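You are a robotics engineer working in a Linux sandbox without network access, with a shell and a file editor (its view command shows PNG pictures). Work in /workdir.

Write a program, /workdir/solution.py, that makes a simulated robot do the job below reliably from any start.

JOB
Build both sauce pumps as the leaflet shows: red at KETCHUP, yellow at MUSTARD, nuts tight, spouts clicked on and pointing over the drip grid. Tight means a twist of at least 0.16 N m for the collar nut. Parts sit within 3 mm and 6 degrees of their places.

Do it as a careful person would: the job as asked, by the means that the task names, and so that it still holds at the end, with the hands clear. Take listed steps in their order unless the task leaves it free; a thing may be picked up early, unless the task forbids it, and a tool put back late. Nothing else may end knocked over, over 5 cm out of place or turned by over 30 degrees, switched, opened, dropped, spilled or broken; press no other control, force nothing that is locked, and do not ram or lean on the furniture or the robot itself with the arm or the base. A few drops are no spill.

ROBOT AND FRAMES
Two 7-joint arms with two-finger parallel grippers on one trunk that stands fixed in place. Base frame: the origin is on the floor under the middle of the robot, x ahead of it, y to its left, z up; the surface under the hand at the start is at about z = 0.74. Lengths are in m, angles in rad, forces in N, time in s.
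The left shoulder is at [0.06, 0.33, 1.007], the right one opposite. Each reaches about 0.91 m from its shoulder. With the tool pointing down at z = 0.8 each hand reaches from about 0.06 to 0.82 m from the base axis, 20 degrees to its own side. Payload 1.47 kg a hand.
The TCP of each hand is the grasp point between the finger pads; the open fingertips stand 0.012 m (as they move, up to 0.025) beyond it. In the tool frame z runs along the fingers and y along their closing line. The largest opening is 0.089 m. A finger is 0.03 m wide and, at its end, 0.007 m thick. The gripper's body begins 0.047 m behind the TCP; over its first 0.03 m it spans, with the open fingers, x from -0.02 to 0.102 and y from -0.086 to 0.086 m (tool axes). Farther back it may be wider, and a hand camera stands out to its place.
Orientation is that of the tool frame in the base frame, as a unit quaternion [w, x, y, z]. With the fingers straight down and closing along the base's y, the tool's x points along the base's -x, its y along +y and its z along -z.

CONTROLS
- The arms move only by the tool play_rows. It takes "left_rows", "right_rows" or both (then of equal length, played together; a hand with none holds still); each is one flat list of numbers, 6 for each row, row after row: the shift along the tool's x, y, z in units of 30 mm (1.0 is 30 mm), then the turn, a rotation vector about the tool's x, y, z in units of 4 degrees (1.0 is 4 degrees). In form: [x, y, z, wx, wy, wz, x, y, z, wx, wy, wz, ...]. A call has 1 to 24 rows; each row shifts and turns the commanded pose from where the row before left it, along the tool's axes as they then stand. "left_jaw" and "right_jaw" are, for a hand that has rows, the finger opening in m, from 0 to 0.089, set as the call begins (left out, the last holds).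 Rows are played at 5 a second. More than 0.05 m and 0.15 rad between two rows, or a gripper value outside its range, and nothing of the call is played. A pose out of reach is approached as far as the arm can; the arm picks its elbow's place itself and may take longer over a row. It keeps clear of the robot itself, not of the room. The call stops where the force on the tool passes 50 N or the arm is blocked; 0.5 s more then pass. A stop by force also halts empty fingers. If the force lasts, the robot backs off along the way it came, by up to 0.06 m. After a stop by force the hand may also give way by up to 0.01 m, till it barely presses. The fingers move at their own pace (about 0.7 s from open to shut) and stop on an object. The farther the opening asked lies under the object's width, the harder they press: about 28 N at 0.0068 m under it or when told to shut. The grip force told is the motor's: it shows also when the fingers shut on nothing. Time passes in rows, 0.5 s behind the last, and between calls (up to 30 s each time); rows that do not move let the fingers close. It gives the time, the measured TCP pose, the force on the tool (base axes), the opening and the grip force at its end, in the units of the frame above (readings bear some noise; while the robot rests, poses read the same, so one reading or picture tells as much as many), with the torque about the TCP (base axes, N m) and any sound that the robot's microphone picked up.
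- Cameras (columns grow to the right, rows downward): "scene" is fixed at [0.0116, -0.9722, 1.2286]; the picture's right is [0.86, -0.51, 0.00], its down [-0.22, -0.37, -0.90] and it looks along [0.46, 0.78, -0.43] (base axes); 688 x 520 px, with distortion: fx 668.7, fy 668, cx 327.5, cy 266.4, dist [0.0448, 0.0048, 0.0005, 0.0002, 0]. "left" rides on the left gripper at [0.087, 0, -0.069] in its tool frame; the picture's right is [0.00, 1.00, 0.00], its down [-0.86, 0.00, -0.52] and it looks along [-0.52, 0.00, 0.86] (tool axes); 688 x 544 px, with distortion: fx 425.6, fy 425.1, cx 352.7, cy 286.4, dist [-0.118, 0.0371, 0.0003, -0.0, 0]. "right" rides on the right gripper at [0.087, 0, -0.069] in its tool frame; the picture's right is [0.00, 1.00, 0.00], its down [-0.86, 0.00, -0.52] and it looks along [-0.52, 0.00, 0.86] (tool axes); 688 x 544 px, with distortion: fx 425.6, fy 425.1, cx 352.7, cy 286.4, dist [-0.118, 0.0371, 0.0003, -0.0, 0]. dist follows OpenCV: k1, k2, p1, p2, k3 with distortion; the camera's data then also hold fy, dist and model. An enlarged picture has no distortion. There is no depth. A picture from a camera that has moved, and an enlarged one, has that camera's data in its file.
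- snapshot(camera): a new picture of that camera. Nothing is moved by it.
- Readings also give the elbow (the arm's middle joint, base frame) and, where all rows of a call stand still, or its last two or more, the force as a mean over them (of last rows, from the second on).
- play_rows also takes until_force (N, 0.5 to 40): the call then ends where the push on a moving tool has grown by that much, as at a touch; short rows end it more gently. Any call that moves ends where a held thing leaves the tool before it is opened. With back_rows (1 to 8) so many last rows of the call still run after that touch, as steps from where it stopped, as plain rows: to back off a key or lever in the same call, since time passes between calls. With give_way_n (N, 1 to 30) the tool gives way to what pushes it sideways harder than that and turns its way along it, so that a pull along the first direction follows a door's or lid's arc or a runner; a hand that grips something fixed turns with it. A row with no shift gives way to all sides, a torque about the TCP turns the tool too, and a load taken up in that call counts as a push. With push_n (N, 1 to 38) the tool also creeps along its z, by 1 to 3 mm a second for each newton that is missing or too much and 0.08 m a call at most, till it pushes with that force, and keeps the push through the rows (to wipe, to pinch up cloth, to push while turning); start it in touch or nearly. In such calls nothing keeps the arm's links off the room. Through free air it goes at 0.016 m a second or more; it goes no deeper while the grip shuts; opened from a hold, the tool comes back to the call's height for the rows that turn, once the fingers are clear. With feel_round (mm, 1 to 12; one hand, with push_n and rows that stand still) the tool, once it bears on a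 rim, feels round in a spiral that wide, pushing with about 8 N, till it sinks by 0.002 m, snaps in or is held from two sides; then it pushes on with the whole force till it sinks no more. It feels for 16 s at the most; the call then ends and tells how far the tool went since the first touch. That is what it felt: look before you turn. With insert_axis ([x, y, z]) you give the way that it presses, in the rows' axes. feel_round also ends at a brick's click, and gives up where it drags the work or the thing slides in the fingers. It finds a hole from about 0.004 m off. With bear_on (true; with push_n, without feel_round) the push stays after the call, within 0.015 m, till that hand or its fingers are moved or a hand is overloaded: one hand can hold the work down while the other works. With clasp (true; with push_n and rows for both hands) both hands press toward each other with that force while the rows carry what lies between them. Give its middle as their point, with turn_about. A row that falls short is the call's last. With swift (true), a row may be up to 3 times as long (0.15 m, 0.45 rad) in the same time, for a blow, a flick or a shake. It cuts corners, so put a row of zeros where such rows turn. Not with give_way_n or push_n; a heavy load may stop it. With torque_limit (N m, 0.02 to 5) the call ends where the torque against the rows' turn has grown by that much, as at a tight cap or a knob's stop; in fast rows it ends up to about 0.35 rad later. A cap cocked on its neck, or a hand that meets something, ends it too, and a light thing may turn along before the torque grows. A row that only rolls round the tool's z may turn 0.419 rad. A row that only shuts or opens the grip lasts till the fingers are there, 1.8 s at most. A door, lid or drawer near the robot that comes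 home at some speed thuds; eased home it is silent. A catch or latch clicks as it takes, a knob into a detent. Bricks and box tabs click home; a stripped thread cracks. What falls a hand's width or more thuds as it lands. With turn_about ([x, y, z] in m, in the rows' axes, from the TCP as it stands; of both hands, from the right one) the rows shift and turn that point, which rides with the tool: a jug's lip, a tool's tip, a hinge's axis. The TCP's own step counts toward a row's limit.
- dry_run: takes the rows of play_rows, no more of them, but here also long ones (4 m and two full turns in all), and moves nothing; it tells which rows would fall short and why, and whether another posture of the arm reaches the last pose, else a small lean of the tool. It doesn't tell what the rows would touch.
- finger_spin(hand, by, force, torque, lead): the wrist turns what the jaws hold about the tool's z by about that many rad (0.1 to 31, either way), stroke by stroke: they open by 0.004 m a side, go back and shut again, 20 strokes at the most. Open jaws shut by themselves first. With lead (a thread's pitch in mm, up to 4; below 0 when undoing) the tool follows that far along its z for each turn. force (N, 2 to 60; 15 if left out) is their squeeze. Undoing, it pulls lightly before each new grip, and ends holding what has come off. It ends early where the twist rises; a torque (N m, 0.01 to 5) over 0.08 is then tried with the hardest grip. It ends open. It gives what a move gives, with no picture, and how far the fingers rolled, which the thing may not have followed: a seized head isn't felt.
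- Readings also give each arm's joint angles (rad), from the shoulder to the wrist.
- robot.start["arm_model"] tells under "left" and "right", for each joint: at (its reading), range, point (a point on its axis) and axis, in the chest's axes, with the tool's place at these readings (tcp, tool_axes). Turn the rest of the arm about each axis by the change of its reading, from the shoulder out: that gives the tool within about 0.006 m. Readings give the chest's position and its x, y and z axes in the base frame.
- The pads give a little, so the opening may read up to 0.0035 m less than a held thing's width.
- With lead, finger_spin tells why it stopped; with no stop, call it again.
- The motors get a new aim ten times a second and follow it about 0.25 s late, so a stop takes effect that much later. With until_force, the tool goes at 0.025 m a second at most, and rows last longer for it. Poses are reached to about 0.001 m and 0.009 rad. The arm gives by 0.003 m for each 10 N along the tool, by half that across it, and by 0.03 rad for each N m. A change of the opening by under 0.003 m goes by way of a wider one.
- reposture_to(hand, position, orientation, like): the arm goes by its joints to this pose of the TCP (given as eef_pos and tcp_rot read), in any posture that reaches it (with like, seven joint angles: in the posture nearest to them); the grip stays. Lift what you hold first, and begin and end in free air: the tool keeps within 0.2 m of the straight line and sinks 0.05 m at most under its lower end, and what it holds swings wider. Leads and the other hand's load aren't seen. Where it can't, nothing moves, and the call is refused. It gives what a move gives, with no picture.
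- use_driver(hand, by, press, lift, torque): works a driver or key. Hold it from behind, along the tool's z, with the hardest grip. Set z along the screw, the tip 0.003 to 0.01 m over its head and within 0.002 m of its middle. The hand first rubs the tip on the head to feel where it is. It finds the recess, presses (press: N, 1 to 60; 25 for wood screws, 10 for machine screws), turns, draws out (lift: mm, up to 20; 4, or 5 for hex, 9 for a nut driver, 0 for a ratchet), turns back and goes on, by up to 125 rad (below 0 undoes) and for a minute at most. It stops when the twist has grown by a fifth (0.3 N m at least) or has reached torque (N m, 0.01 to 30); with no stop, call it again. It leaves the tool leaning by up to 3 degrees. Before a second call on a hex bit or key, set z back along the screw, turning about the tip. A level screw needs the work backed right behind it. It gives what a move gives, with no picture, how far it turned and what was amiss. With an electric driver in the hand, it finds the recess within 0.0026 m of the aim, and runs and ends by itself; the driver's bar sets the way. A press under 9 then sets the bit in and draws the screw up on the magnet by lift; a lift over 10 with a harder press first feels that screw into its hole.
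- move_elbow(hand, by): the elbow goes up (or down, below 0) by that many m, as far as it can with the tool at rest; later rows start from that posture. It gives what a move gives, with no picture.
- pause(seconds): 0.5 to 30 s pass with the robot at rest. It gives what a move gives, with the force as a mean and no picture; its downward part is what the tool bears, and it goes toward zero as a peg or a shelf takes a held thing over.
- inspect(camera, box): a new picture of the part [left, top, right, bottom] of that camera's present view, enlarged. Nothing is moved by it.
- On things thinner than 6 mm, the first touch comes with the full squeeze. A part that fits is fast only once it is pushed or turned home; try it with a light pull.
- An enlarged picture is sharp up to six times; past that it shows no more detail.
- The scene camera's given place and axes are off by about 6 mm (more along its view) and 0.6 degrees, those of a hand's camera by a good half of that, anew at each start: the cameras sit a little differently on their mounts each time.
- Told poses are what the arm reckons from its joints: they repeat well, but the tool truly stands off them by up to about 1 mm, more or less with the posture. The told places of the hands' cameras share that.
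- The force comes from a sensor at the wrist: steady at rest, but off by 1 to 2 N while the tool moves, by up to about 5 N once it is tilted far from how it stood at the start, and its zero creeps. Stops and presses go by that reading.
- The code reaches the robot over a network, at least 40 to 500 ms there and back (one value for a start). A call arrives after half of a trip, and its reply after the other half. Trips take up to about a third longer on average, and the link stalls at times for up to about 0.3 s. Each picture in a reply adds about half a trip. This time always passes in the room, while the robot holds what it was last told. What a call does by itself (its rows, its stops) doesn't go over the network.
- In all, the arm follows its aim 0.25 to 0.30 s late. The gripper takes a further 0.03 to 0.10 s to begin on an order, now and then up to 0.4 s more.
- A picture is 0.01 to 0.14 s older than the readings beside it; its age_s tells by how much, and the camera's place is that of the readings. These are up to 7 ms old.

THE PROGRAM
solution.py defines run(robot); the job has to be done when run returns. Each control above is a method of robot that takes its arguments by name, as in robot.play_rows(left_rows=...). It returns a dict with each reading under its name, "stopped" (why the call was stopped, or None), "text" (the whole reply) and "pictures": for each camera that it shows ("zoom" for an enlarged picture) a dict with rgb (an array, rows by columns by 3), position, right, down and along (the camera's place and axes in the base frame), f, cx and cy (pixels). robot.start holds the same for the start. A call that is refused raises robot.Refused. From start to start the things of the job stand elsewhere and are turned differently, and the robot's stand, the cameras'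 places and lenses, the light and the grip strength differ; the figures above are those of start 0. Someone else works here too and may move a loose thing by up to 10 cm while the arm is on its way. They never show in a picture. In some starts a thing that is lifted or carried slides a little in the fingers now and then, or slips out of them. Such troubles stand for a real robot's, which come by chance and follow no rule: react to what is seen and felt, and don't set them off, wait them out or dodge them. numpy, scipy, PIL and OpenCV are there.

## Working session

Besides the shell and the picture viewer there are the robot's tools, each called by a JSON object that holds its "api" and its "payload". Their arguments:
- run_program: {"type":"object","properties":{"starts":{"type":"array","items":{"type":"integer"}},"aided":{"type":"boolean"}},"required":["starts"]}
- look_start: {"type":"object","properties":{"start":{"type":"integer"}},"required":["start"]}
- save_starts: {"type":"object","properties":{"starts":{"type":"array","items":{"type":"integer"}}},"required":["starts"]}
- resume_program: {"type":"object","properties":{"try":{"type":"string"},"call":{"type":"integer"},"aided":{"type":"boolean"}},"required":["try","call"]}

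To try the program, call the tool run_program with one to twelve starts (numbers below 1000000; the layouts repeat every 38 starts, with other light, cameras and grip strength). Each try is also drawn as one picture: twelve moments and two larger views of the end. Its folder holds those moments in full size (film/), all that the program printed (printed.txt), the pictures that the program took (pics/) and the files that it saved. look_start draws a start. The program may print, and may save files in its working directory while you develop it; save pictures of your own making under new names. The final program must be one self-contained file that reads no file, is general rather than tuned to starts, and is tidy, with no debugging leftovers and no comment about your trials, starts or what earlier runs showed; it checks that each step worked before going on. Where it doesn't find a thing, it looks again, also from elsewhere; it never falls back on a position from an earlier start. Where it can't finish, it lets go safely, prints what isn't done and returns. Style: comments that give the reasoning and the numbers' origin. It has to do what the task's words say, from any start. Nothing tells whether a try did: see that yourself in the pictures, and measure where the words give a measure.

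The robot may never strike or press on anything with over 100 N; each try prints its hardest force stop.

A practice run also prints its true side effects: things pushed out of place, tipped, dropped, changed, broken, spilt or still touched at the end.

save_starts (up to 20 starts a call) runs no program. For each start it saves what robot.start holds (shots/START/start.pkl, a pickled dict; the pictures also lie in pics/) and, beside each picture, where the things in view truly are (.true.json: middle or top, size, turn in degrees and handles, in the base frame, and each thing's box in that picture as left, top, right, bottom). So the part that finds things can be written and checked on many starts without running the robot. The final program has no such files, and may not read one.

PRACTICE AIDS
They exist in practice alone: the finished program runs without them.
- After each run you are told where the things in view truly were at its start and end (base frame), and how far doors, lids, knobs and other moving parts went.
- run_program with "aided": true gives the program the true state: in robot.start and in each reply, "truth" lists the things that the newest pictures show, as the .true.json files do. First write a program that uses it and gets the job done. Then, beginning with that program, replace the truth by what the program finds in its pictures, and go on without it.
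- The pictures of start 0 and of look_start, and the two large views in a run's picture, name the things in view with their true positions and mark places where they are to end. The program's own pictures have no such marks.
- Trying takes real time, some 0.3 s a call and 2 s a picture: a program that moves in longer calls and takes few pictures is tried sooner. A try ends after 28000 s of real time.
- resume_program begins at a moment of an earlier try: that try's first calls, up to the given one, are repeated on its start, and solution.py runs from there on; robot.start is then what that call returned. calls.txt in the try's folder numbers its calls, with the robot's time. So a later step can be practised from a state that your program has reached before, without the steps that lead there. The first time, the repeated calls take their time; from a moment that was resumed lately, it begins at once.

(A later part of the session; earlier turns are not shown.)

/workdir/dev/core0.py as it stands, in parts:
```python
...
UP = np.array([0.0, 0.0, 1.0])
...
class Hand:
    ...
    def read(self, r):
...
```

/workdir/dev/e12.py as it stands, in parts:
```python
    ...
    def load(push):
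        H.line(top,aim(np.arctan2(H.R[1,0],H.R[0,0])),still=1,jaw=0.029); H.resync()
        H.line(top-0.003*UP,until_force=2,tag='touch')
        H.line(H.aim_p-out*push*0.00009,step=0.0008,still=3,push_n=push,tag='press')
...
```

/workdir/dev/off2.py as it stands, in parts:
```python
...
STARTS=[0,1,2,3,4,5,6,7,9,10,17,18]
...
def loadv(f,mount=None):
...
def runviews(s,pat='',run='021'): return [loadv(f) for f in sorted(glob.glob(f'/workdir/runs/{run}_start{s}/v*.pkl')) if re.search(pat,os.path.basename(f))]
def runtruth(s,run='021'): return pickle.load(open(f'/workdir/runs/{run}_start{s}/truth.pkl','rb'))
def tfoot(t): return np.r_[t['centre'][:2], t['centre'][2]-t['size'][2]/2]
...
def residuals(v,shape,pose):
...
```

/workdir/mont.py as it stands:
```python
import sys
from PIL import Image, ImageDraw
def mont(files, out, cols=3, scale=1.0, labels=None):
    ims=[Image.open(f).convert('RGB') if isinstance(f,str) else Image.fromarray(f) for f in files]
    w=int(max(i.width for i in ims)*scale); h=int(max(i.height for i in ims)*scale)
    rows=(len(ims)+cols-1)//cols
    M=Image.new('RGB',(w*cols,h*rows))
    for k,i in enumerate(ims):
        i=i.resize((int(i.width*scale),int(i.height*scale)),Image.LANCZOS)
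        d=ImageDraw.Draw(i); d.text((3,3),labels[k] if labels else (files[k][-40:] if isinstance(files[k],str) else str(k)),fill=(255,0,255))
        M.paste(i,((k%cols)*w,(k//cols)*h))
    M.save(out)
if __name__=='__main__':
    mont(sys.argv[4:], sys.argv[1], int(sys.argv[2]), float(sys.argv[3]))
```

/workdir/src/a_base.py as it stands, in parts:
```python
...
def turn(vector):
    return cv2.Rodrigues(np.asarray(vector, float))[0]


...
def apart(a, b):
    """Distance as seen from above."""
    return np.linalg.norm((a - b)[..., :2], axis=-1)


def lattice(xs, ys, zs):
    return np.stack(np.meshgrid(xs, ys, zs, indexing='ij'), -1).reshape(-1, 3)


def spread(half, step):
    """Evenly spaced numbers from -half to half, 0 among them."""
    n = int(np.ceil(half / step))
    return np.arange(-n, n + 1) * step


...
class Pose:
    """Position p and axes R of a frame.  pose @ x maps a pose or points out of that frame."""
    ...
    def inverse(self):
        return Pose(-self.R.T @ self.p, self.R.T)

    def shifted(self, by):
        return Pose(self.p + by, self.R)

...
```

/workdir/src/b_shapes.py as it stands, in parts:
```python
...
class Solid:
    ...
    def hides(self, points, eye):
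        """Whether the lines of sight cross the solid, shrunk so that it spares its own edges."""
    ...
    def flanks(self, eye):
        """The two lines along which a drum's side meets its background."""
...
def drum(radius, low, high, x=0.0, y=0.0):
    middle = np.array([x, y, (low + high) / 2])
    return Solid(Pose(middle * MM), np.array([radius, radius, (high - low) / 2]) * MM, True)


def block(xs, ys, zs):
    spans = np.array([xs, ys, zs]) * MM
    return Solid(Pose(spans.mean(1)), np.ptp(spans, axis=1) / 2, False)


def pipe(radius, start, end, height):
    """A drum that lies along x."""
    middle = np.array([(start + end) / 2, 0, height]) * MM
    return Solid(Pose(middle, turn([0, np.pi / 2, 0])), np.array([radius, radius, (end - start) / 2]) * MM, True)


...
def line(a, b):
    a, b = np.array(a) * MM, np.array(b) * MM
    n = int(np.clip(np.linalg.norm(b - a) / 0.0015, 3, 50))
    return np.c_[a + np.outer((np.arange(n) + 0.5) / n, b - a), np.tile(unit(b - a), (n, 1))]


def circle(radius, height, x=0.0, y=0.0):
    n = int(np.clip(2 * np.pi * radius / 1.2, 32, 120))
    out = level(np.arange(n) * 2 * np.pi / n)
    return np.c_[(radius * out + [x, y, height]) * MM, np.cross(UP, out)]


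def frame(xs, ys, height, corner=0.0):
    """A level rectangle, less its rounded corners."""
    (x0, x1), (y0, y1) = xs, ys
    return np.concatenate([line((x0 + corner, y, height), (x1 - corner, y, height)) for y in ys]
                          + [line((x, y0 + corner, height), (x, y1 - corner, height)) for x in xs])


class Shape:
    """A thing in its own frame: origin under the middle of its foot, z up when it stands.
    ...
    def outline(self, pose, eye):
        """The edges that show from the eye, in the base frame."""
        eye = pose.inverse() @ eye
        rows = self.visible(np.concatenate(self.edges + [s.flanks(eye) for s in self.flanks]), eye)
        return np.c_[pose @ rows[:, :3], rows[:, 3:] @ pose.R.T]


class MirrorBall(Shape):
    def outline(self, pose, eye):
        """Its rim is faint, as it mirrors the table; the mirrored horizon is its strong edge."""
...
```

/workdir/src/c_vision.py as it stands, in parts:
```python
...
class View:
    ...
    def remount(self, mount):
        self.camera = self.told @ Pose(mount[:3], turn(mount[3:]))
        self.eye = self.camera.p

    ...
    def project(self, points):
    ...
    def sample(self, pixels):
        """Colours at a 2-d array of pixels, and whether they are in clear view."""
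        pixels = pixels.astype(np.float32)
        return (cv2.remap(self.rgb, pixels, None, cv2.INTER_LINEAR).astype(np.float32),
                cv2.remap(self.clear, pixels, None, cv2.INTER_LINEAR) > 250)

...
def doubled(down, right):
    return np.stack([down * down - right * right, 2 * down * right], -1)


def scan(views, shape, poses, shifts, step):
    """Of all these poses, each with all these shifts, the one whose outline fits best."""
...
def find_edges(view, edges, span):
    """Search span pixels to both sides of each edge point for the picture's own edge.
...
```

View /workdir/v/m1.png

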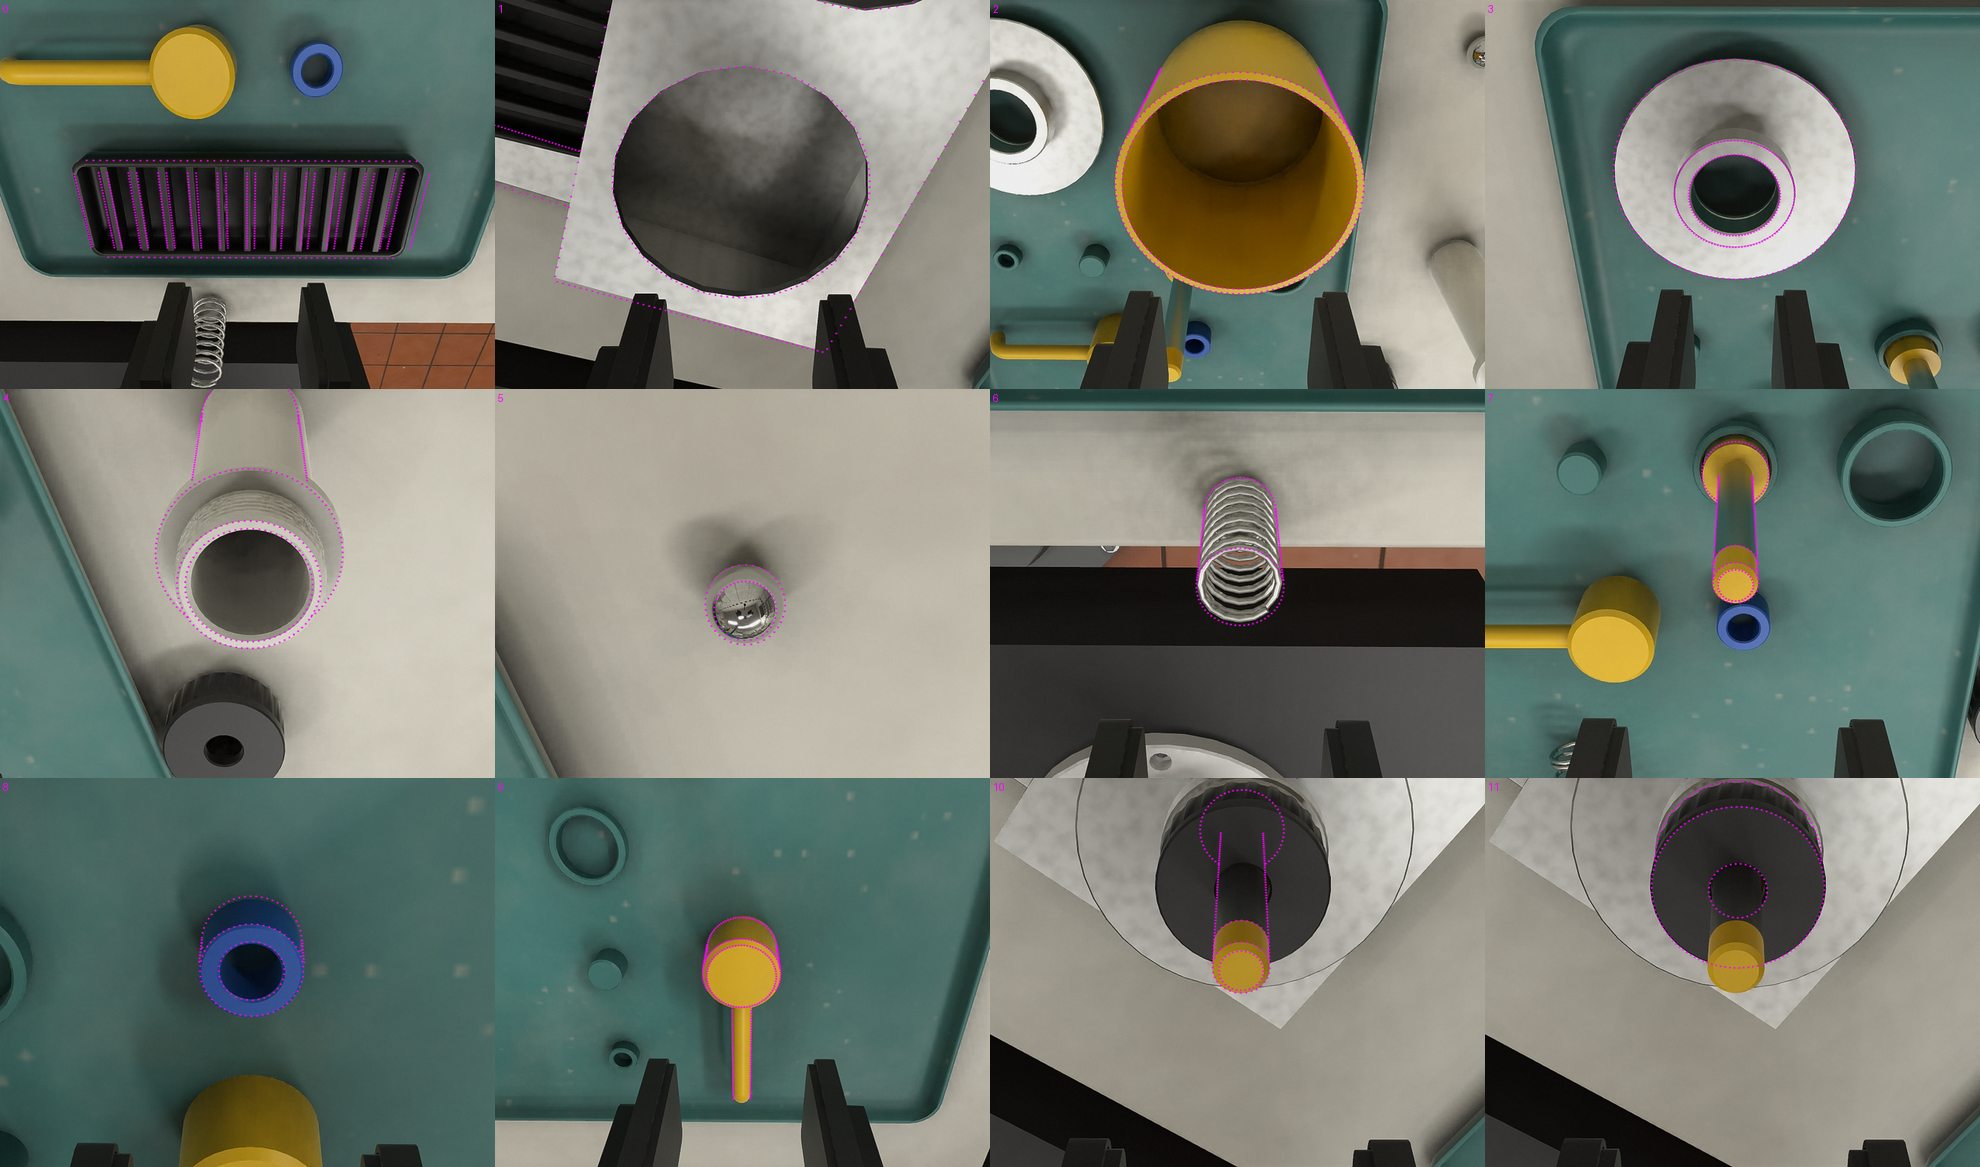

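```bash
cd /workdir && cat > src/d_plan.py <<'E'

class Plan:
    """Many pictures laid onto level planes and merged: only what lies in a plane comes out
    sharp there.  Rows run along x and columns along y, from the corner low to high."""
    STEP = 0.0012  # about a pixel of a survey picture

    def __init__(self, views, low, high):
        self.views, self.low = views, np.array(low[:2])
        self.size = ((np.array(high[:2]) - self.low) / self.STEP).astype(int)
        self.fields = {}

    def point(self, cell, z=TABLE):
        return np.r_[self.low + np.array(cell) * self.STEP, z]

    def cell(self, points):
        return ((points[..., :2] - self.low) / self.STEP).round().astype(int)

    def merged(self, z, measure):
        """The mean of measure(rgb, clear) over the views; the steeper a view, the more it counts."""
        total, weights = None, np.full((*self.size, 1), 0.02, np.float32)
        for view in self.views:
            first = np.maximum(self.cell(view.eye - 0.33), 0)
            count = (np.minimum(self.cell(view.eye + 0.33), self.size) - first) // 4
            if count.min() < 2:
                continue
            # Projecting every fourth cell and interpolating is as exact and much faster.
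            xs, ys = (self.low[k] + (first[k] + 1.5 + 4 * np.arange(count[k])) * self.STEP for k in (0, 1))
            points = lattice(xs, ys, [z]).reshape(*count, 3)
            steep = np.exp(-(apart(points, view.eye) / 0.22) ** 2)
            fine = cv2.resize(np.dstack([view.project(points), steep]).astype(np.float32), None, fx=4, fy=4)
            rgb, clear = view.sample(fine[..., :2])
            weight, value = (fine[..., 2] * clear)[..., None], np.atleast_3d(measure(rgb, clear))
            if total is None:
                total = np.zeros((*self.size, value.shape[2]), np.float32)
            window = np.s_[first[0]:first[0] + 4 * count[0], first[1]:first[1] + 4 * count[1]]
            total[window] += value * weight
            weights[window] += weight
        return np.zeros((*self.size, 2), np.float32) if total is None else total / weights

    def field(self, z):
        key = round((z - TABLE - 0.002) / 0.004)
        if key not in self.fields:
            self.fields[key] = self.merged(TABLE + 0.002 + 0.004 * key, edge_field)
        return self.fields[key]

    def score(self, shape, pose):
        """For every cell, how well the shape's outline from above fits there, in that pose."""
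        edges = shape.outline(pose, pose.p + 0.45 * UP)
        edges = edges[np.abs(edges[:, 5]) < 0.7]
        cells = ((edges[:, :2] - pose.p[:2]) / self.STEP).round().astype(int)
        half, normal = np.abs(cells).max(), doubled(edges[:, 4], -edges[:, 3])
        layers, total = ((edges[:, 2] - TABLE - 0.002) / 0.004).round(), 0
        for layer in np.unique(layers):
            chosen = layers == layer
            for k in (0, 1):
                kernel = np.zeros((2 * half + 1, 2 * half + 1), np.float32)
                np.add.at(kernel, tuple((cells[chosen] + half).T), normal[chosen, k] / len(edges))
                field = self.field(TABLE + 0.002 + 0.004 * layer)[..., k]
                total = total + cv2.filter2D(field, -1, kernel, borderType=cv2.BORDER_CONSTANT)
        return total

    def peaks(self, score, count):
        """The cells of the highest local maxima."""
        cells = np.argwhere((score >= cv2.dilate(score, np.ones((15, 15), np.uint8))) & (score > 0.05))
        return cells[np.argsort(-score[tuple(cells.T)])[:count]]


def calibrate(near, far, jar):
    """The camera's true seat on the hand, from views of one jar.  The near views differ by
    a roll of the wrist alone; in the far ones the arm's own error of up to 1 mm is allowed for.
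    Gives the mount and the share of the jar's outline that it explains in the near views."""
    shape, sightings = SHAPES['jar'], []
    for view in near + far:
        shifts = lattice(spread(0.014, 0.002), spread(0.014, 0.002), spread(0.012, 0.004))
        pose = scan([view], shape, [jar], shifts, 0.002)
        pose = scan([view], shape, [pose], lattice(*[spread(0.002, 0.0005)] * 2, spread(0.004, 0.001)), 0.0005)
        pose, share = fit([view], shape, pose, [0.01, 0.01, 0.005, 0, 0, 0])
        edges = shape.outline(pose, view.eye)
        found, normal, hit, _ = find_edges(view, edges, 1.5)
        if share[0] > 0.5:
            sightings.append((view, edges[hit, :3] - pose.p + jar.p, found[hit], normal[hit]))
    if sum(s[0] in near for s in sightings) < len(near):
        return np.zeros(6), 0.0
    slack = np.repeat([0.00015 if s[0] in near else 0.0006 for s in sightings], 3)

    def misses(x):
        mount, foot, shifts = x[:6] * MM, np.r_[x[6:8], 0] * MM, x[8:] * MM
        out = []
        for (view, points, found, normal), shift in zip(sightings, shifts.reshape(-1, 3)):
            view.remount(mount)
            out.append(((view.project(points + foot + shift) - found) * normal).sum(1))
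        return np.concatenate(out + [mount / 0.006, shifts / slack])  # 6 mm and 6 mrad, as told

    best = least_squares(misses, np.zeros(8 + len(slack)))
    count = sum(len(s[1]) for s in sightings if s[0] in near)
    return best.x[:6] * MM, np.mean(np.abs(best.fun[:count]) < 1) * (np.abs(best.x[8:8 + 3 * len(near)]).max() < 1)

E
cat > dev/t4.py <<'E'
exec(open('/workdir/dev/off2.py').read())
MM_={}
for s in STARTS:
    T=runtruth(s); vs=runviews(s)
    for side,col in(('right','yellow'),('left','red')):
        t0=time.time()
        jar=Pose(tfoot([t for t in T if t['name']==col+' sauce jar'][-1]))
        near=[v for v in vs if v.side==side and 'cal' in v.name]; far=[v for v in vs if v.side==side and 'survey' in v.name and apart(v.eye,jar.p)<0.3]
        m,q=calibrate(near,far,jar); MM_[s,side]=m
        for v in vs:
            if v.side==side: v.remount(m)
        out=[]
        for k,n in(('jar',col+' sauce jar'),('lid','pump lid'),('plunger',col+'-tipped plunger')):
            t=min([t for t in T if t['name']==n],key=lambda t:apart(tfoot(t),jar.p))
            for g in (near,far):
                P,qq=fit(g,SHAPES[k],Pose(tfoot(t)),[.01,.01,.005,0,0,0]); out.append(str(((P.p-tfoot(t))*1e3).round(1)))
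        print(s,side[0],(m*1e3).round(1),round(q,2),*out,round(time.time()-t0,1))
pickle.dump(MM_,open('dev/mounts.pkl','wb'))
E
python3 dev/t4.py | sed 's/  */ /g'
```

```text
0 r [ 0.9 -1.1 -5.6 2.2 -7. -1. ] 1.0 [-0.4 0.1 -0.1] [-0.9 -0. -1.7] [-0.3 -1. -0.3] [-1. -0.2 -2.3] [ 0.6 -0.1 0.3] [-0.8 0.2 -0.9] 1.9
0 l [-1. 0.2 7.5 -1.9 -1.5 4.5] 1.0 [-0.5 -0.4 0. ] [-0.7 -0.5 -1.8] [-0.6 0.4 0.4] [-1. -0.5 -1.8] [0.4 0. 0.5] [-0.9 -0.3 -0.5] 2.0
1 r [ 3.3 -2. -4.2 -1. -1.9 -3.9] 0.99 [ 0.7 0.8 -0.1] [ 0.2 1.2 -1.4] [0.8 0.5 0.5] [ 0.2 1.5 -2.3] [ 0.7 0.5 -0.5] [ 0.8 1.2 -0.3] 1.4
1 l [ 2.9 -3.8 9.3 -1.7 -1.5 -4.1] 1.0 [ 0.4 0.7 -0.1] [ 0.1 0.9 -1.3] [0.6 1.5 0. ] [ 0.4 1.1 -2. ] [1.3 0.9 0. ] [ 0.2 0.9 -0.9] 1.7
2 r [-2.7 -3.2 2.8 -4.1 -3.1 0.7] 0.99 [ 0.1 -0.5 0. ] [-0.4 2. -1. ] [-0.4 1.4 -0.2] [-0.8 2.2 -2.1] [0.5 1.5 0. ] [-0.9 2. -0.6] 1.7
2 l [-1.4 -3.1 0.6 2.8 1.7 -2.3] 0.99 [-1.3 0.7 -0.1] [-1.6 0.8 -0.7] [-1.5 1.4 -0.4] [-1.7 1.4 -2.1] [-0.5 1.1 0.3] [-1.6 1.5 -0.2] 1.7
3 r [-2.8 -2.6 4.6 -4.1 4.4 3. ] 0.99 [ 0.3 0.2 -0.1] [-0.2 0.4 -2. ] [ 0.2 -0.9 0.9] [-0.5 0.4 -2.2] [ 1.3 -0.3 0.7] [-0.3 0.3 -0.6] 1.4
3 l [ -0.2 -1.6 -4.6 -2.3 -1. -11.3] 0.99 [ 0.2 0.2 -0. ] [ 0.3 0. -1.4] [0.5 6.9 2.6] [ 0.6 0.1 -2. ] [1.3 1.7 1.8] [ 0.6 -0. -0.5] 1.2
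4 r [-1. 1.6 0.4 -4.1 -0.3 2.3] 0.99 [ 0.2 0.5 -0. ] [ 0.3 0.6 -1.7] [-0.1 -0.4 0.2] [-0.1 0.5 -2.4] [ 1.1 -0.2 0.4] [ 0.2 0.5 -0.9] 1.5
4 l [ 1. 3. 2.7 -2.3 1.9 1.8] 0.99 [ 0.1 -0.6 -0.1] [ 0.1 -0.6 -1.2] [0. 0.2 0.1] [-0.5 -0.5 -2.2] [ 1. -0.3 0.5] [-0.3 -0.4 -0.7] 1.5
5 r [ 1.2 0.5 -0.3 -6.3 2.6 0.7] 1.0 [-1.5 0.2 -0.1] [-1.6 0.2 -0.2] [-0.9 -0.4 -0.1] [-1.8 0.4 -2.4] [-0.6 -0.1 0.4] [-2.2 0.3 -0.7] 1.7
5 l [ 1.2 0.8 -3.9 -2.9 0.2 0.2] 0.98 [-1.3 -0.2 -0.1] [-1.5 -0.2 -0.9] [-2.4 0.8 -0.8] [-2.1 0.8 -2.2] [-1.4 0.7 1.8] [-1.9 0.3 -0.6] 1.6
6 r [ 0.9 4.3 6.9 -4.2 -3.8 -2.6] 1.0 [ 0.9 0.2 -0.1] [ 0.1 0. -1.5] [0.1 0.3 0.3] [-0.5 1. -2.2] [1.4 0.3 0.5] [-0.5 0.6 -0.8] 1.4
6 l [-1.8 0.7 -5.5 -1.8 1. -2.3] 0.99 [-0. 1.2 -0.1] [-0.4 1.1 -1.2] [ 0.1 2. -0.2] [-0.6 1.2 -2.3] [0.8 1.4 0.4] [-0.5 1.2 -1.2] 1.7
7 r [-1.3 -0.5 5.5 -7.3 2.6 -3.5] 0.99 [ 0. 0.6 -0.1] [-0.5 0.9 -1.2] [ 0.8 -0.5 0.5] [ 0.2 0.9 -1.6] [ 1.4 -0.1 0.5] [-0.4 0.7 -0.9] 1.7
7 l [-1.3 -0.6 2.5 -8. -2.8 -3.7] 0.99 [-0.5 0.9 -0.2] [-0.8 0.4 -0.5] [0.6 2. 0.5] [-0.7 0.4 -2. ] [1.1 0.2 0.6] [-0.8 -0.7 -0.3] 1.5
9 r [ 1.4 -1. 5.2 0.5 2.6 7.6] 0.99 [-0.3 1.6 -0.1] [-0.6 1.7 -1. ] [-0.5 0.9 -0. ] [-0.9 2. -2.9] [0.6 1.2 0.4] [-0.7 1.7 -1.3] 1.6
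9 l [-1.1 -1.5 2.3 -2. 3.6 0.5] 0.99 [-0.4 0.8 -0.1] [-0.4 1. -1.1] [ 0.1 1.7 -0. ] [ 0. 0.9 -2.5] [1.1 1.3 0.4] [-0.1 1.4 -1. ] 2.0
10 r [ 0.6 -2.2 8.1 -2.2 9.1 -1. ] 1.0 [ 1.2 0.4 -0.1] [ 1. 0.4 -1.5] [ 0.7 -0.7 0.2] [ 0.7 0.4 -2.5] [1.5 0.1 0.5] [ 0.4 0.4 -0.7] 1.5
10 l [-2.2 -1. 2.4 -5.8 -2.8 -4. ] 0.99 [-0.1 0.5 -0.2] [-0.2 0.1 -1. ] [0.3 1.3 0.7] [-0.7 0.4 -1.2] [1. 0.5 0.6] [-0.7 0.3 -0.2] 1.2
17 r [-0.6 -0.7 11.3 0.6 -1.6 1.5] 0.98 [ 1.2 0.4 -0. ] [0.6 0.6 1.4] [ 1.3 -2.9 0.5] [ 1.7 -0.7 -2.2] [ 1.1 5.8 -4. ] [ 1.9 0.1 -1.5] 1.3
17 l [ 0.1 0.4 2.1 -2.8 -3.5 8.2] 0.99 [ 0.3 -0.2 -0.1] [-0. -0.3 -1.1] [-0.1 0.7 0.3] [-0.5 -0.1 -2. ] [1.3 0.9 0.5] [-0.1 0.6 -0.3] 1.5
18 r [ 1.4 1.2 3.1 -6. -3.8 -0.5] 0.99 [-0.9 0.2 -0.1] [-1. 0.4 -1.6] [-1.5 -0.7 0.1] [-2. 0.3 -2.6] [-0.3 -0.3 0.3] [-1.7 0.4 -0.8] 1.3
18 l [-0.8 0.1 3.9 -1.7 -0.2 2.8] 0.99 [-0.3 0.6 -0. ] [-0.4 0.5 0.1] [-0.2 1.6 0.3] [-1.1 0.9 -1.7] [-0.1 0.6 0.8] [-1.7 0.7 -0.1] 1.3
```

```bash
cd /workdir && cat > dev/t4.py <<'E'
exec(open('/workdir/dev/off2.py').read())
for ro,ri in ((46.35,43.8),(46.5,44.0)):
  SHAPES['jar']=Shape([drum(ro, 0, 100)], [circle(ro, 100), circle(ri, 100)], [drum(ro, 5, 98)])
  MM_={}; A=[]
  for s in STARTS:
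    T=runtruth(s); vs=runviews(s)
    for side,col in(('right','yellow'),('left','red')):
        jar=Pose(tfoot([t for t in T if t['name']==col+' sauce jar'][-1]))
        near=[v for v in vs if v.side==side and 'cal' in v.name]; far=[v for v in vs if v.side==side and 'survey' in v.name and apart(v.eye,jar.p)<0.3]
        m,q=calibrate(near,far,jar); MM_[s,side]=m
        for v in vs:
            if v.side==side: v.remount(m)
        out=[]
        for k,n in(('jar',col+' sauce jar'),('lid','pump lid'),('plunger',col+'-tipped plunger')):
            t=min([t for t in T if t['name']==n],key=lambda t:apart(tfoot(t),jar.p))
            for g in (near,far):
                P,qq=fit(g,SHAPES[k],Pose(tfoot(t)),[.01,.01,.005,0,0,0]); out.append((P.p-tfoot(t))*1e3*[1,1 if side=='right' else -1,1])
                if s==0 and g is near and k!='plunger': print(k,residuals(near[1],SHAPES[k],P))
        A.append(out)
  A=np.array(A); A[:,:,:2]-=A[:,:1,:2].copy()
  print(ro,np.median(A,0).round(2).tolist())
  pickle.dump(MM_,open(f'dev/mounts{ro}.pkl','wb'))
E
python3 dev/t4.py | sed 's/  */ /g'
```

```text
jar -0.06±0.19(120/120) -0.10±0.10(120/120) +0.07±0.11(100/100)
lid +0.27±0.42(93/120) -0.24±0.81(117/117) -0.48±0.24(89/89)
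jar -0.07±0.18(120/120) -0.12±0.16(120/120) +0.07±0.17(100/100)
lid +0.00±0.07(58/58) -0.17±0.29(52/52) -0.05±0.21(38/38)
46.35 [[0.0, 0.0, -0.05], [-0.45, 0.07, -0.34], [0.03, -0.25, 0.07], [-0.57, -0.03, -0.69], [0.26, -0.08, 0.36], [-0.45, -0.03, 0.73]]
jar -0.03±0.18(120/120) -0.13±0.11(120/120) +0.09±0.11(100/100)
lid +0.40±0.46(92/120) -0.24±0.80(117/117) -0.45±0.24(89/89)
jar -0.03±0.18(120/120) -0.14±0.16(120/120) +0.10±0.17(100/100)
lid +0.03±0.09(58/58) -0.24±0.32(52/52) -0.12±0.22(38/38)
46.5 [[0.0, 0.0, -0.05], [-0.51, 0.04, 0.26], [0.01, 0.01, 0.11], [-0.71, -0.05, 0.08], [-0.04, 0.03, 0.37], [-0.56, -0.01, 1.53]]
```

```bash
cd /workdir && cp dev/mounts46.35.pkl dev/mounts.pkl && cat >> dev/off2.py <<'E'
def calviews(s,pat=''):
    M=pickle.load(open('/workdir/dev/mounts.pkl','rb')); vs=runviews(s,pat)
    for v in vs: v.remount(M[s,v.side])
    return vs
def rect(views,pose,hx,hy,z,res):
    xs,ys=spread(hx,res),spread(hy,res)[::-1]
    G=pose@np.stack(list(np.meshgrid(xs,ys))+[np.full((len(ys),len(xs)),z)],-1); tot=0; W=1e-6
    for v in views:
        rgb,ok=v.sample(v.project(G)); w=(ok*np.exp(-(apart(G,v.eye)/0.2)**2))[...,None]; tot=tot+rgb*w; W=W+w
    return tot/W
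def ruler(img,hx,hy,res,step=0.01):
    img=np.ascontiguousarray(np.clip(img,0,255).astype(np.uint8)); H,W=img.shape[:2]
    for x in spread(hx,step):
        u=int(round(W//2+x/res)); cv2.line(img,(u,0),(u,6),(255,0,255),1)
        if round(x/step)%2==0: cv2.putText(img,str(round(x*1e3)),(u-10,18),0,0.35,(255,0,255))
    for y in spread(hy,step):
        w=int(round(H//2-y/res)); cv2.line(img,(0,w),(6,w),(255,0,255),1)
        if round(y/step)%2==0: cv2.putText(img,str(round(y*1e3)),(8,w+4),0,0.35,(255,0,255))
    return img
E
cat > dev/t5.py <<'E'
exec(open('/workdir/dev/off2.py').read())
acc={}
def add(k,im): acc.setdefault(k,[]).append(im)
for s in (3,4,6,17,2,7):
    T=runtruth(s); vs=calviews(s)
    t=[t for t in T if 'stand' in t['name']][0]; P=Pose(tfoot(t),turn(np.radians(t['yaw'])*UP))
    if s in(3,4,6,17):
        add('st66',rect(vs,P,.135,.105,.066,.0004)); add('st16',rect(vs,P,.135,.105,.016,.0004)); add('st8',rect(vs,P,.135,.105,.008,.0004))
    t=[t for t in T if 'grid' in t['name']][0]; P=Pose(tfoot(t),turn(np.radians(t['yaw'])*UP))
    if s in(3,4,2,7):
        t=[t for t in T if 'yellow-tip' in t['name']][0]; P=Pose(tfoot(t),turn(-np.pi/2*UP))
        add('tray',rect(vs,P.shifted([-0.01,0.03,0]),.14,.18,.010,.0005))
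    if s in(3,4,2):
        t=[t for t in T if 'red-tip' in t['name']][0]; P=Pose(tfoot(t),turn(-np.pi/2*UP))
        add('trayL',rect(vs,P.shifted([-0.01,-0.03,0]),.14,.18,.010,.0005))
A={k:np.mean(v,0) for k,v in acc.items()}
pickle.dump(A,open('dev/avg.pkl','wb'))
mont([ruler((A[k]-100)*1.7,.135,.105,.0004) for k in('st66','st16','st8')],'v/m1.png',3,1.0)
mont([ruler(A[k]*1.3,.14,.18,.0005) for k in('trayL','tray')],'v/m2.png',2,1.0)
E
python3 dev/t5.py
```

```text
(no output)
```

View /workdir/v/m1.png

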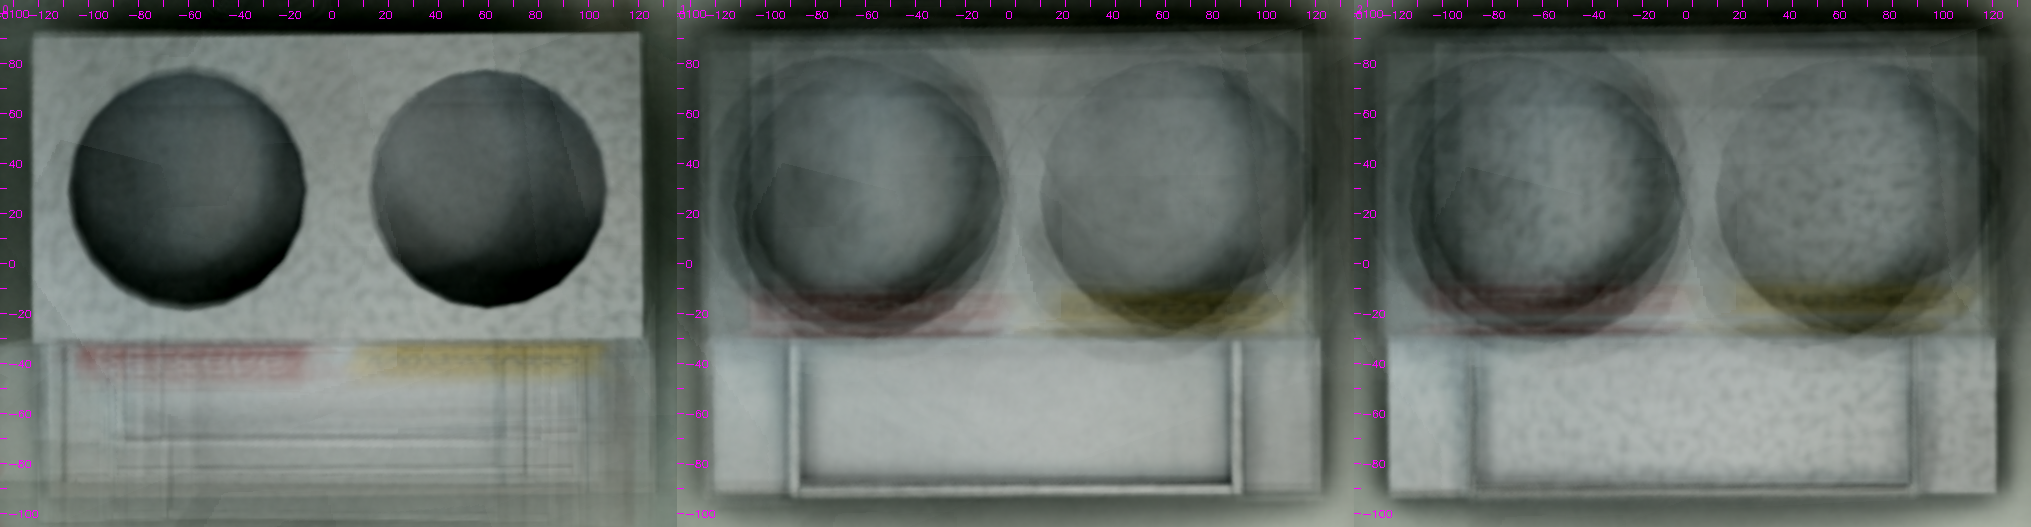

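View /workdir/v/m2.png

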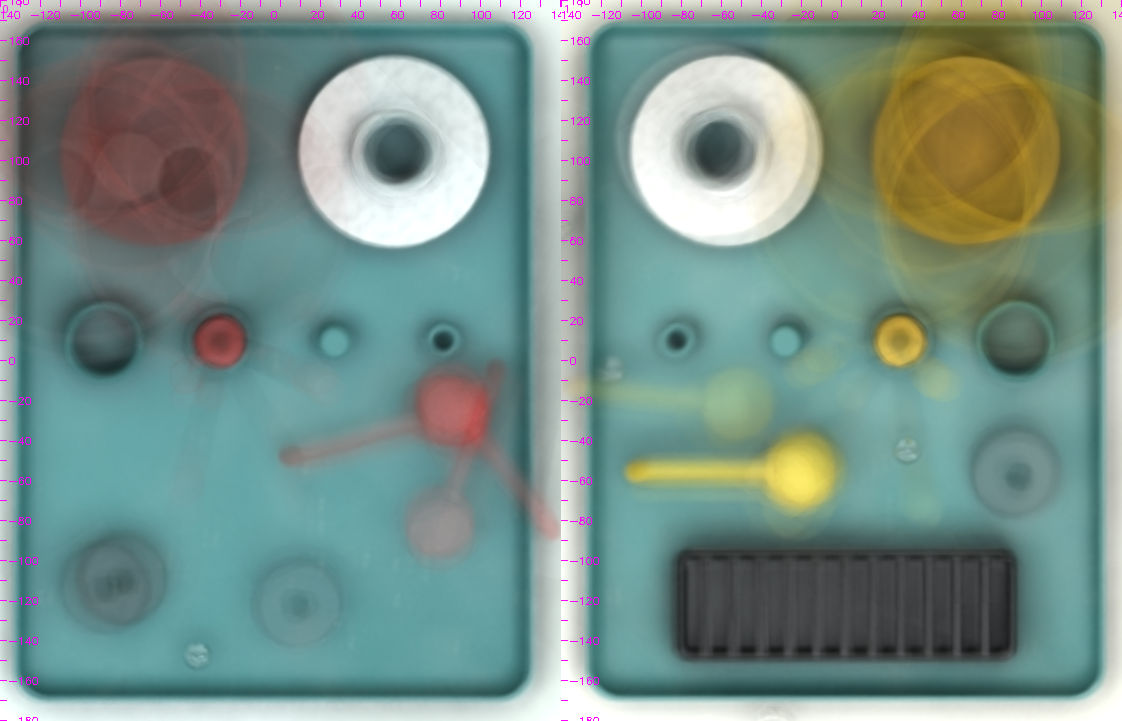

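```bash
cd /workdir && cat >> dev/off2.py <<'E'
def tune(make,par,cases,leeway=[.01,.01,0,0,0,.05],iters=4,span=3,prior=1.0):
    """cases: (views,pose). make(**par)->Shape. Joint GN on params with per-case planar pose."""
    names=list(par); x=np.array([par[n] for n in names],float); x0=x.copy(); poses=[c[1] for c in cases]
    def rows(S,eye): return np.concatenate(S.edges+[s.flanks(eye) for s in S.flanks])
    for it in range(iters):
        S=make(**dict(zip(names,x))); Sd=[make(**dict(zip(names,x+1e-6*d))) for d in np.eye(len(x))]
        H=np.eye(len(x))/prior**2; g=(x0-x)/prior**2; Q=[]
        for i,(vs,_) in enumerate(cases):
            poses[i],q=fit(vs,S,poses[i],leeway); P=poses[i]; Q.append(np.sort(q)[-2:].mean())
            n=len(x); Hc=np.zeros((n+6,n+6)); gc=np.zeros(n+6); Hc[n:,n:]=np.diag(1/(np.array(leeway)+1e-7)**2)
            for v in vs:
                eye=P.inverse()@v.eye; e=rows(S,eye); vis=~np.any([s.hides(e[:,:3],eye) for s in S.solids],0)
                E=np.c_[P@e[:,:3],e[:,3:]@P.R.T][vis]; f,nn,hit,_=find_edges(v,E,span if it<2 else 2); px=v.project(E[:,:3]); miss=((f-px)*nn).sum(1)
                J=[]
                for s2 in Sd:
                    e2=rows(s2,eye); J.append(((v.project(P@e2[vis,:3])-px)*nn).sum(1)/1e-6 if len(e2)==len(e) else 0*miss)
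                J+=[((v.project(E[:,:3]+1e-5*m)-px)*nn).sum(1)/1e-5 for m in list(np.eye(3))+[np.cross(a,E[:,:3]-P.p) for a in np.eye(3)]]
                J=np.stack(J,1); w=hit/(1+(miss/(1.0 if it<2 else .6))**2); Hc+=J.T@(J*w[:,None]); gc+=J.T@(w*miss)
            K=Hc[:n,n:]@np.linalg.inv(Hc[n:,n:]); H+=Hc[:n,:n]-K@Hc[n:,:n]; g+=gc[:n]-K@gc[n:]
        x=x+np.linalg.solve(H,g)
    print(' '.join(f'{n}={a:.2f}±{s:.2f}' for n,a,s in zip(names,x,np.sqrt(np.diag(np.linalg.inv(H))))),'q',np.round(np.percentile(Q,[0,50,100]),2))
    return dict(zip(names,x)),poses
E
cat > dev/t6.py <<'E'
exec(open('/workdir/dev/off2.py').read())
SHAPES['jar']=Shape([drum(46.4, 0, 100)], [circle(46.45, 100), circle(43.85, 100)], [drum(46.45, 5, 98)])
D={s:(runtruth(s),calviews(s)) for s in (0,2,3,4,6,7,17)}
def cases(name,d=0.25,pat='',R0=0):
    out=[]
    for s,(T,vs) in D.items():
        for t in T:
            if name in t['name']:
                P=Pose(tfoot(t),turn(np.radians(t['yaw']+R0)*UP)); g=[v for v in vs if apart(v.eye,P.p)<d and pat in v.name]
                if len(g)>1: out.append((g,P))
    return out
z=lambda r,i:loadv(glob.glob(f'runs/{r}_start0/v{i:03d}*')[0],pickle.load(open('dev/mounts.pkl','rb'))[0,'right'])
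def stand(wr,wx,wy,hx,y0,y1,h,bx,by,bh,rx,ry,rh,ox,oy):
    return Shape([block((-hx,hx),(y0,y1),(0,h)),block((-bx,bx),(by,y0),(0,bh))],[circle(wr,h,-wx,wy),circle(wr,h,wx,wy),frame((-hx,hx),(y0,y1),h),frame((-bx,bx),(by,92),bh),frame((-rx,rx),(ry,-10),rh),frame((-ox,ox),(oy,-10),rh)])
tune(stand,dict(wr=47.3,wx=60,wy=30.5,hx=122,y0=-30,y1=92,h=66,bx=122,by=-92,bh=8,rx=86.5,ry=-88,rh=16,ox=90,oy=-91.5),cases('stand'))
def grid(hx,hy,h,ix,iy,pitch,w,sh):
    return Shape([block((-hx,hx),(-hy,hy),(0,sh))],[frame((-hx,hx),(-hy,hy),h,6),frame((-ix,ix),(-iy,iy),h,4)]+[line((x+s,-21,sh),(x+s,21,sh)) for x in np.arange(-5,6)*pitch for s in(-w,w)])
c=[([z('009',1)],Pose([0.298,-0.385,0.744],turn(-np.pi/2*UP)))]+cases('grid',0.25,'cal')
tune(grid,dict(hx=85,hy=27.5,h=18,ix=82,iy=24.5,pitch=14,w=1.7,sh=17.5),c[:1],prior=.5)
tune(grid,dict(hx=85,hy=27.5,h=18,ix=82,iy=24.5,pitch=14,w=1.7,sh=17.5),c+cases('grid',.2,'survey'))
def lid(r,h,rn,hn,ri): return Shape([drum(r,7,h),drum(23,h,hn)],[circle(r,h),circle(rn,hn),circle(ri,hn)])
tune(lid,dict(r=47.5,h=9.5,rn=22.5,hn=22,ri=17.1),cases('lid',.22,'cal')+[([z('009',12)],Pose([0.525,-0.325,0.744]))]*3)
def tray(hx,hy,h,x1,x2,x3,x4,y,r1,i1,h1,r3,h3,r4,i4,h4):
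    return Shape([block((-hx,hx),(-hy,hy),(0,4))],[frame((-hx,hx),(-hy,hy),h,18),circle(r1,h1,x1,y),circle(i1,h1,x1,y),circle(r3,h3,x3,y),circle(r4,h4,x4,y),circle(i4,h4,x4,y),circle(15.5,14,x2,y)])
c=[(g,Pose(P.p+P.R@[-0.027,-0.010,-0.004],P.R)) for g,P in cases('yellow-tip',.3)]
tune(tray,dict(hx=130,hy=170,h=14,x1=85,x2=27,x3=-31,x4=-85,y=10,r1=19.5,i1=16.5,h1=14,r3=7.5,h3=14,r4=8,i4=5,h4=11),c,prior=3,iters=6)
def spout(r,x0,h,x1): 
    p=pipe(r,15,x0,h); return Shape([drum(17,0,28),p],[circle(15,28),circle(17,26)],[p])
print([ (round(t['centre'][2],3)) for s in range(20) for t in [t for c in('scene','left','right') for t in json.load(open(f'shots/{s}/pics/000_{c}.true.json'))['things']] if 'ball' in t['name'] and t['centre'][2]>0.7525])
mont([z('019',8).rgb,z('019',9).rgb,z('009',3).rgb,z('009',20).rgb,z('011',6).rgb,z('011',4).rgb,z('011',8).rgb,z('009',10).rgb],'v/m1.png',4,0.65)
E
python3 dev/t6.py
```

```text
wr=47.48±0.01 wx=60.00±0.02 wy=29.86±0.08 hx=122.19±0.02 y0=-30.35±0.09 y1=92.00±0.09 h=64.94±0.04 bx=121.68±0.04 by=-91.92±0.09 bh=7.14±0.12 rx=87.00±0.03 ry=-89.03±0.09 rh=14.06±0.06 ox=89.95±0.03 oy=-92.21±0.09 q [0.9  0.92 0.95]
hx=84.47±0.20 hy=27.44±0.08 h=17.83±0.41 ix=82.31±0.20 iy=24.33±0.08 pitch=13.82±0.04 w=1.63±0.02 sh=17.52±0.50 q [0.97 0.97 0.97]
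hx=84.74±0.04 hy=27.03±0.03 h=17.49±0.07 ix=82.35±0.04 iy=24.87±0.02 pitch=13.99±0.00 w=1.63±0.01 sh=15.12±0.04 q [0.   0.86 0.97]
r=47.42±0.01 h=10.10±0.04 rn=22.26±0.01 hn=21.98±0.03 ri=16.72±0.01 q [0.7  0.96 1.  ]
hx=129.68±0.02 hy=169.04±0.02 h=13.31±0.04 x1=84.84±0.03 x2=27.59±0.03 x3=-30.17±0.04 x4=-85.16±0.04 y=9.20±0.02 r1=18.71±0.02 i1=17.33±0.02 h1=15.77±0.04 r3=7.28±0.03 h3=16.27±0.07 r4=7.48±0.03 i4=4.95±0.03 h4=10.86±0.05 q [0.65 0.8  0.83]
[]
```

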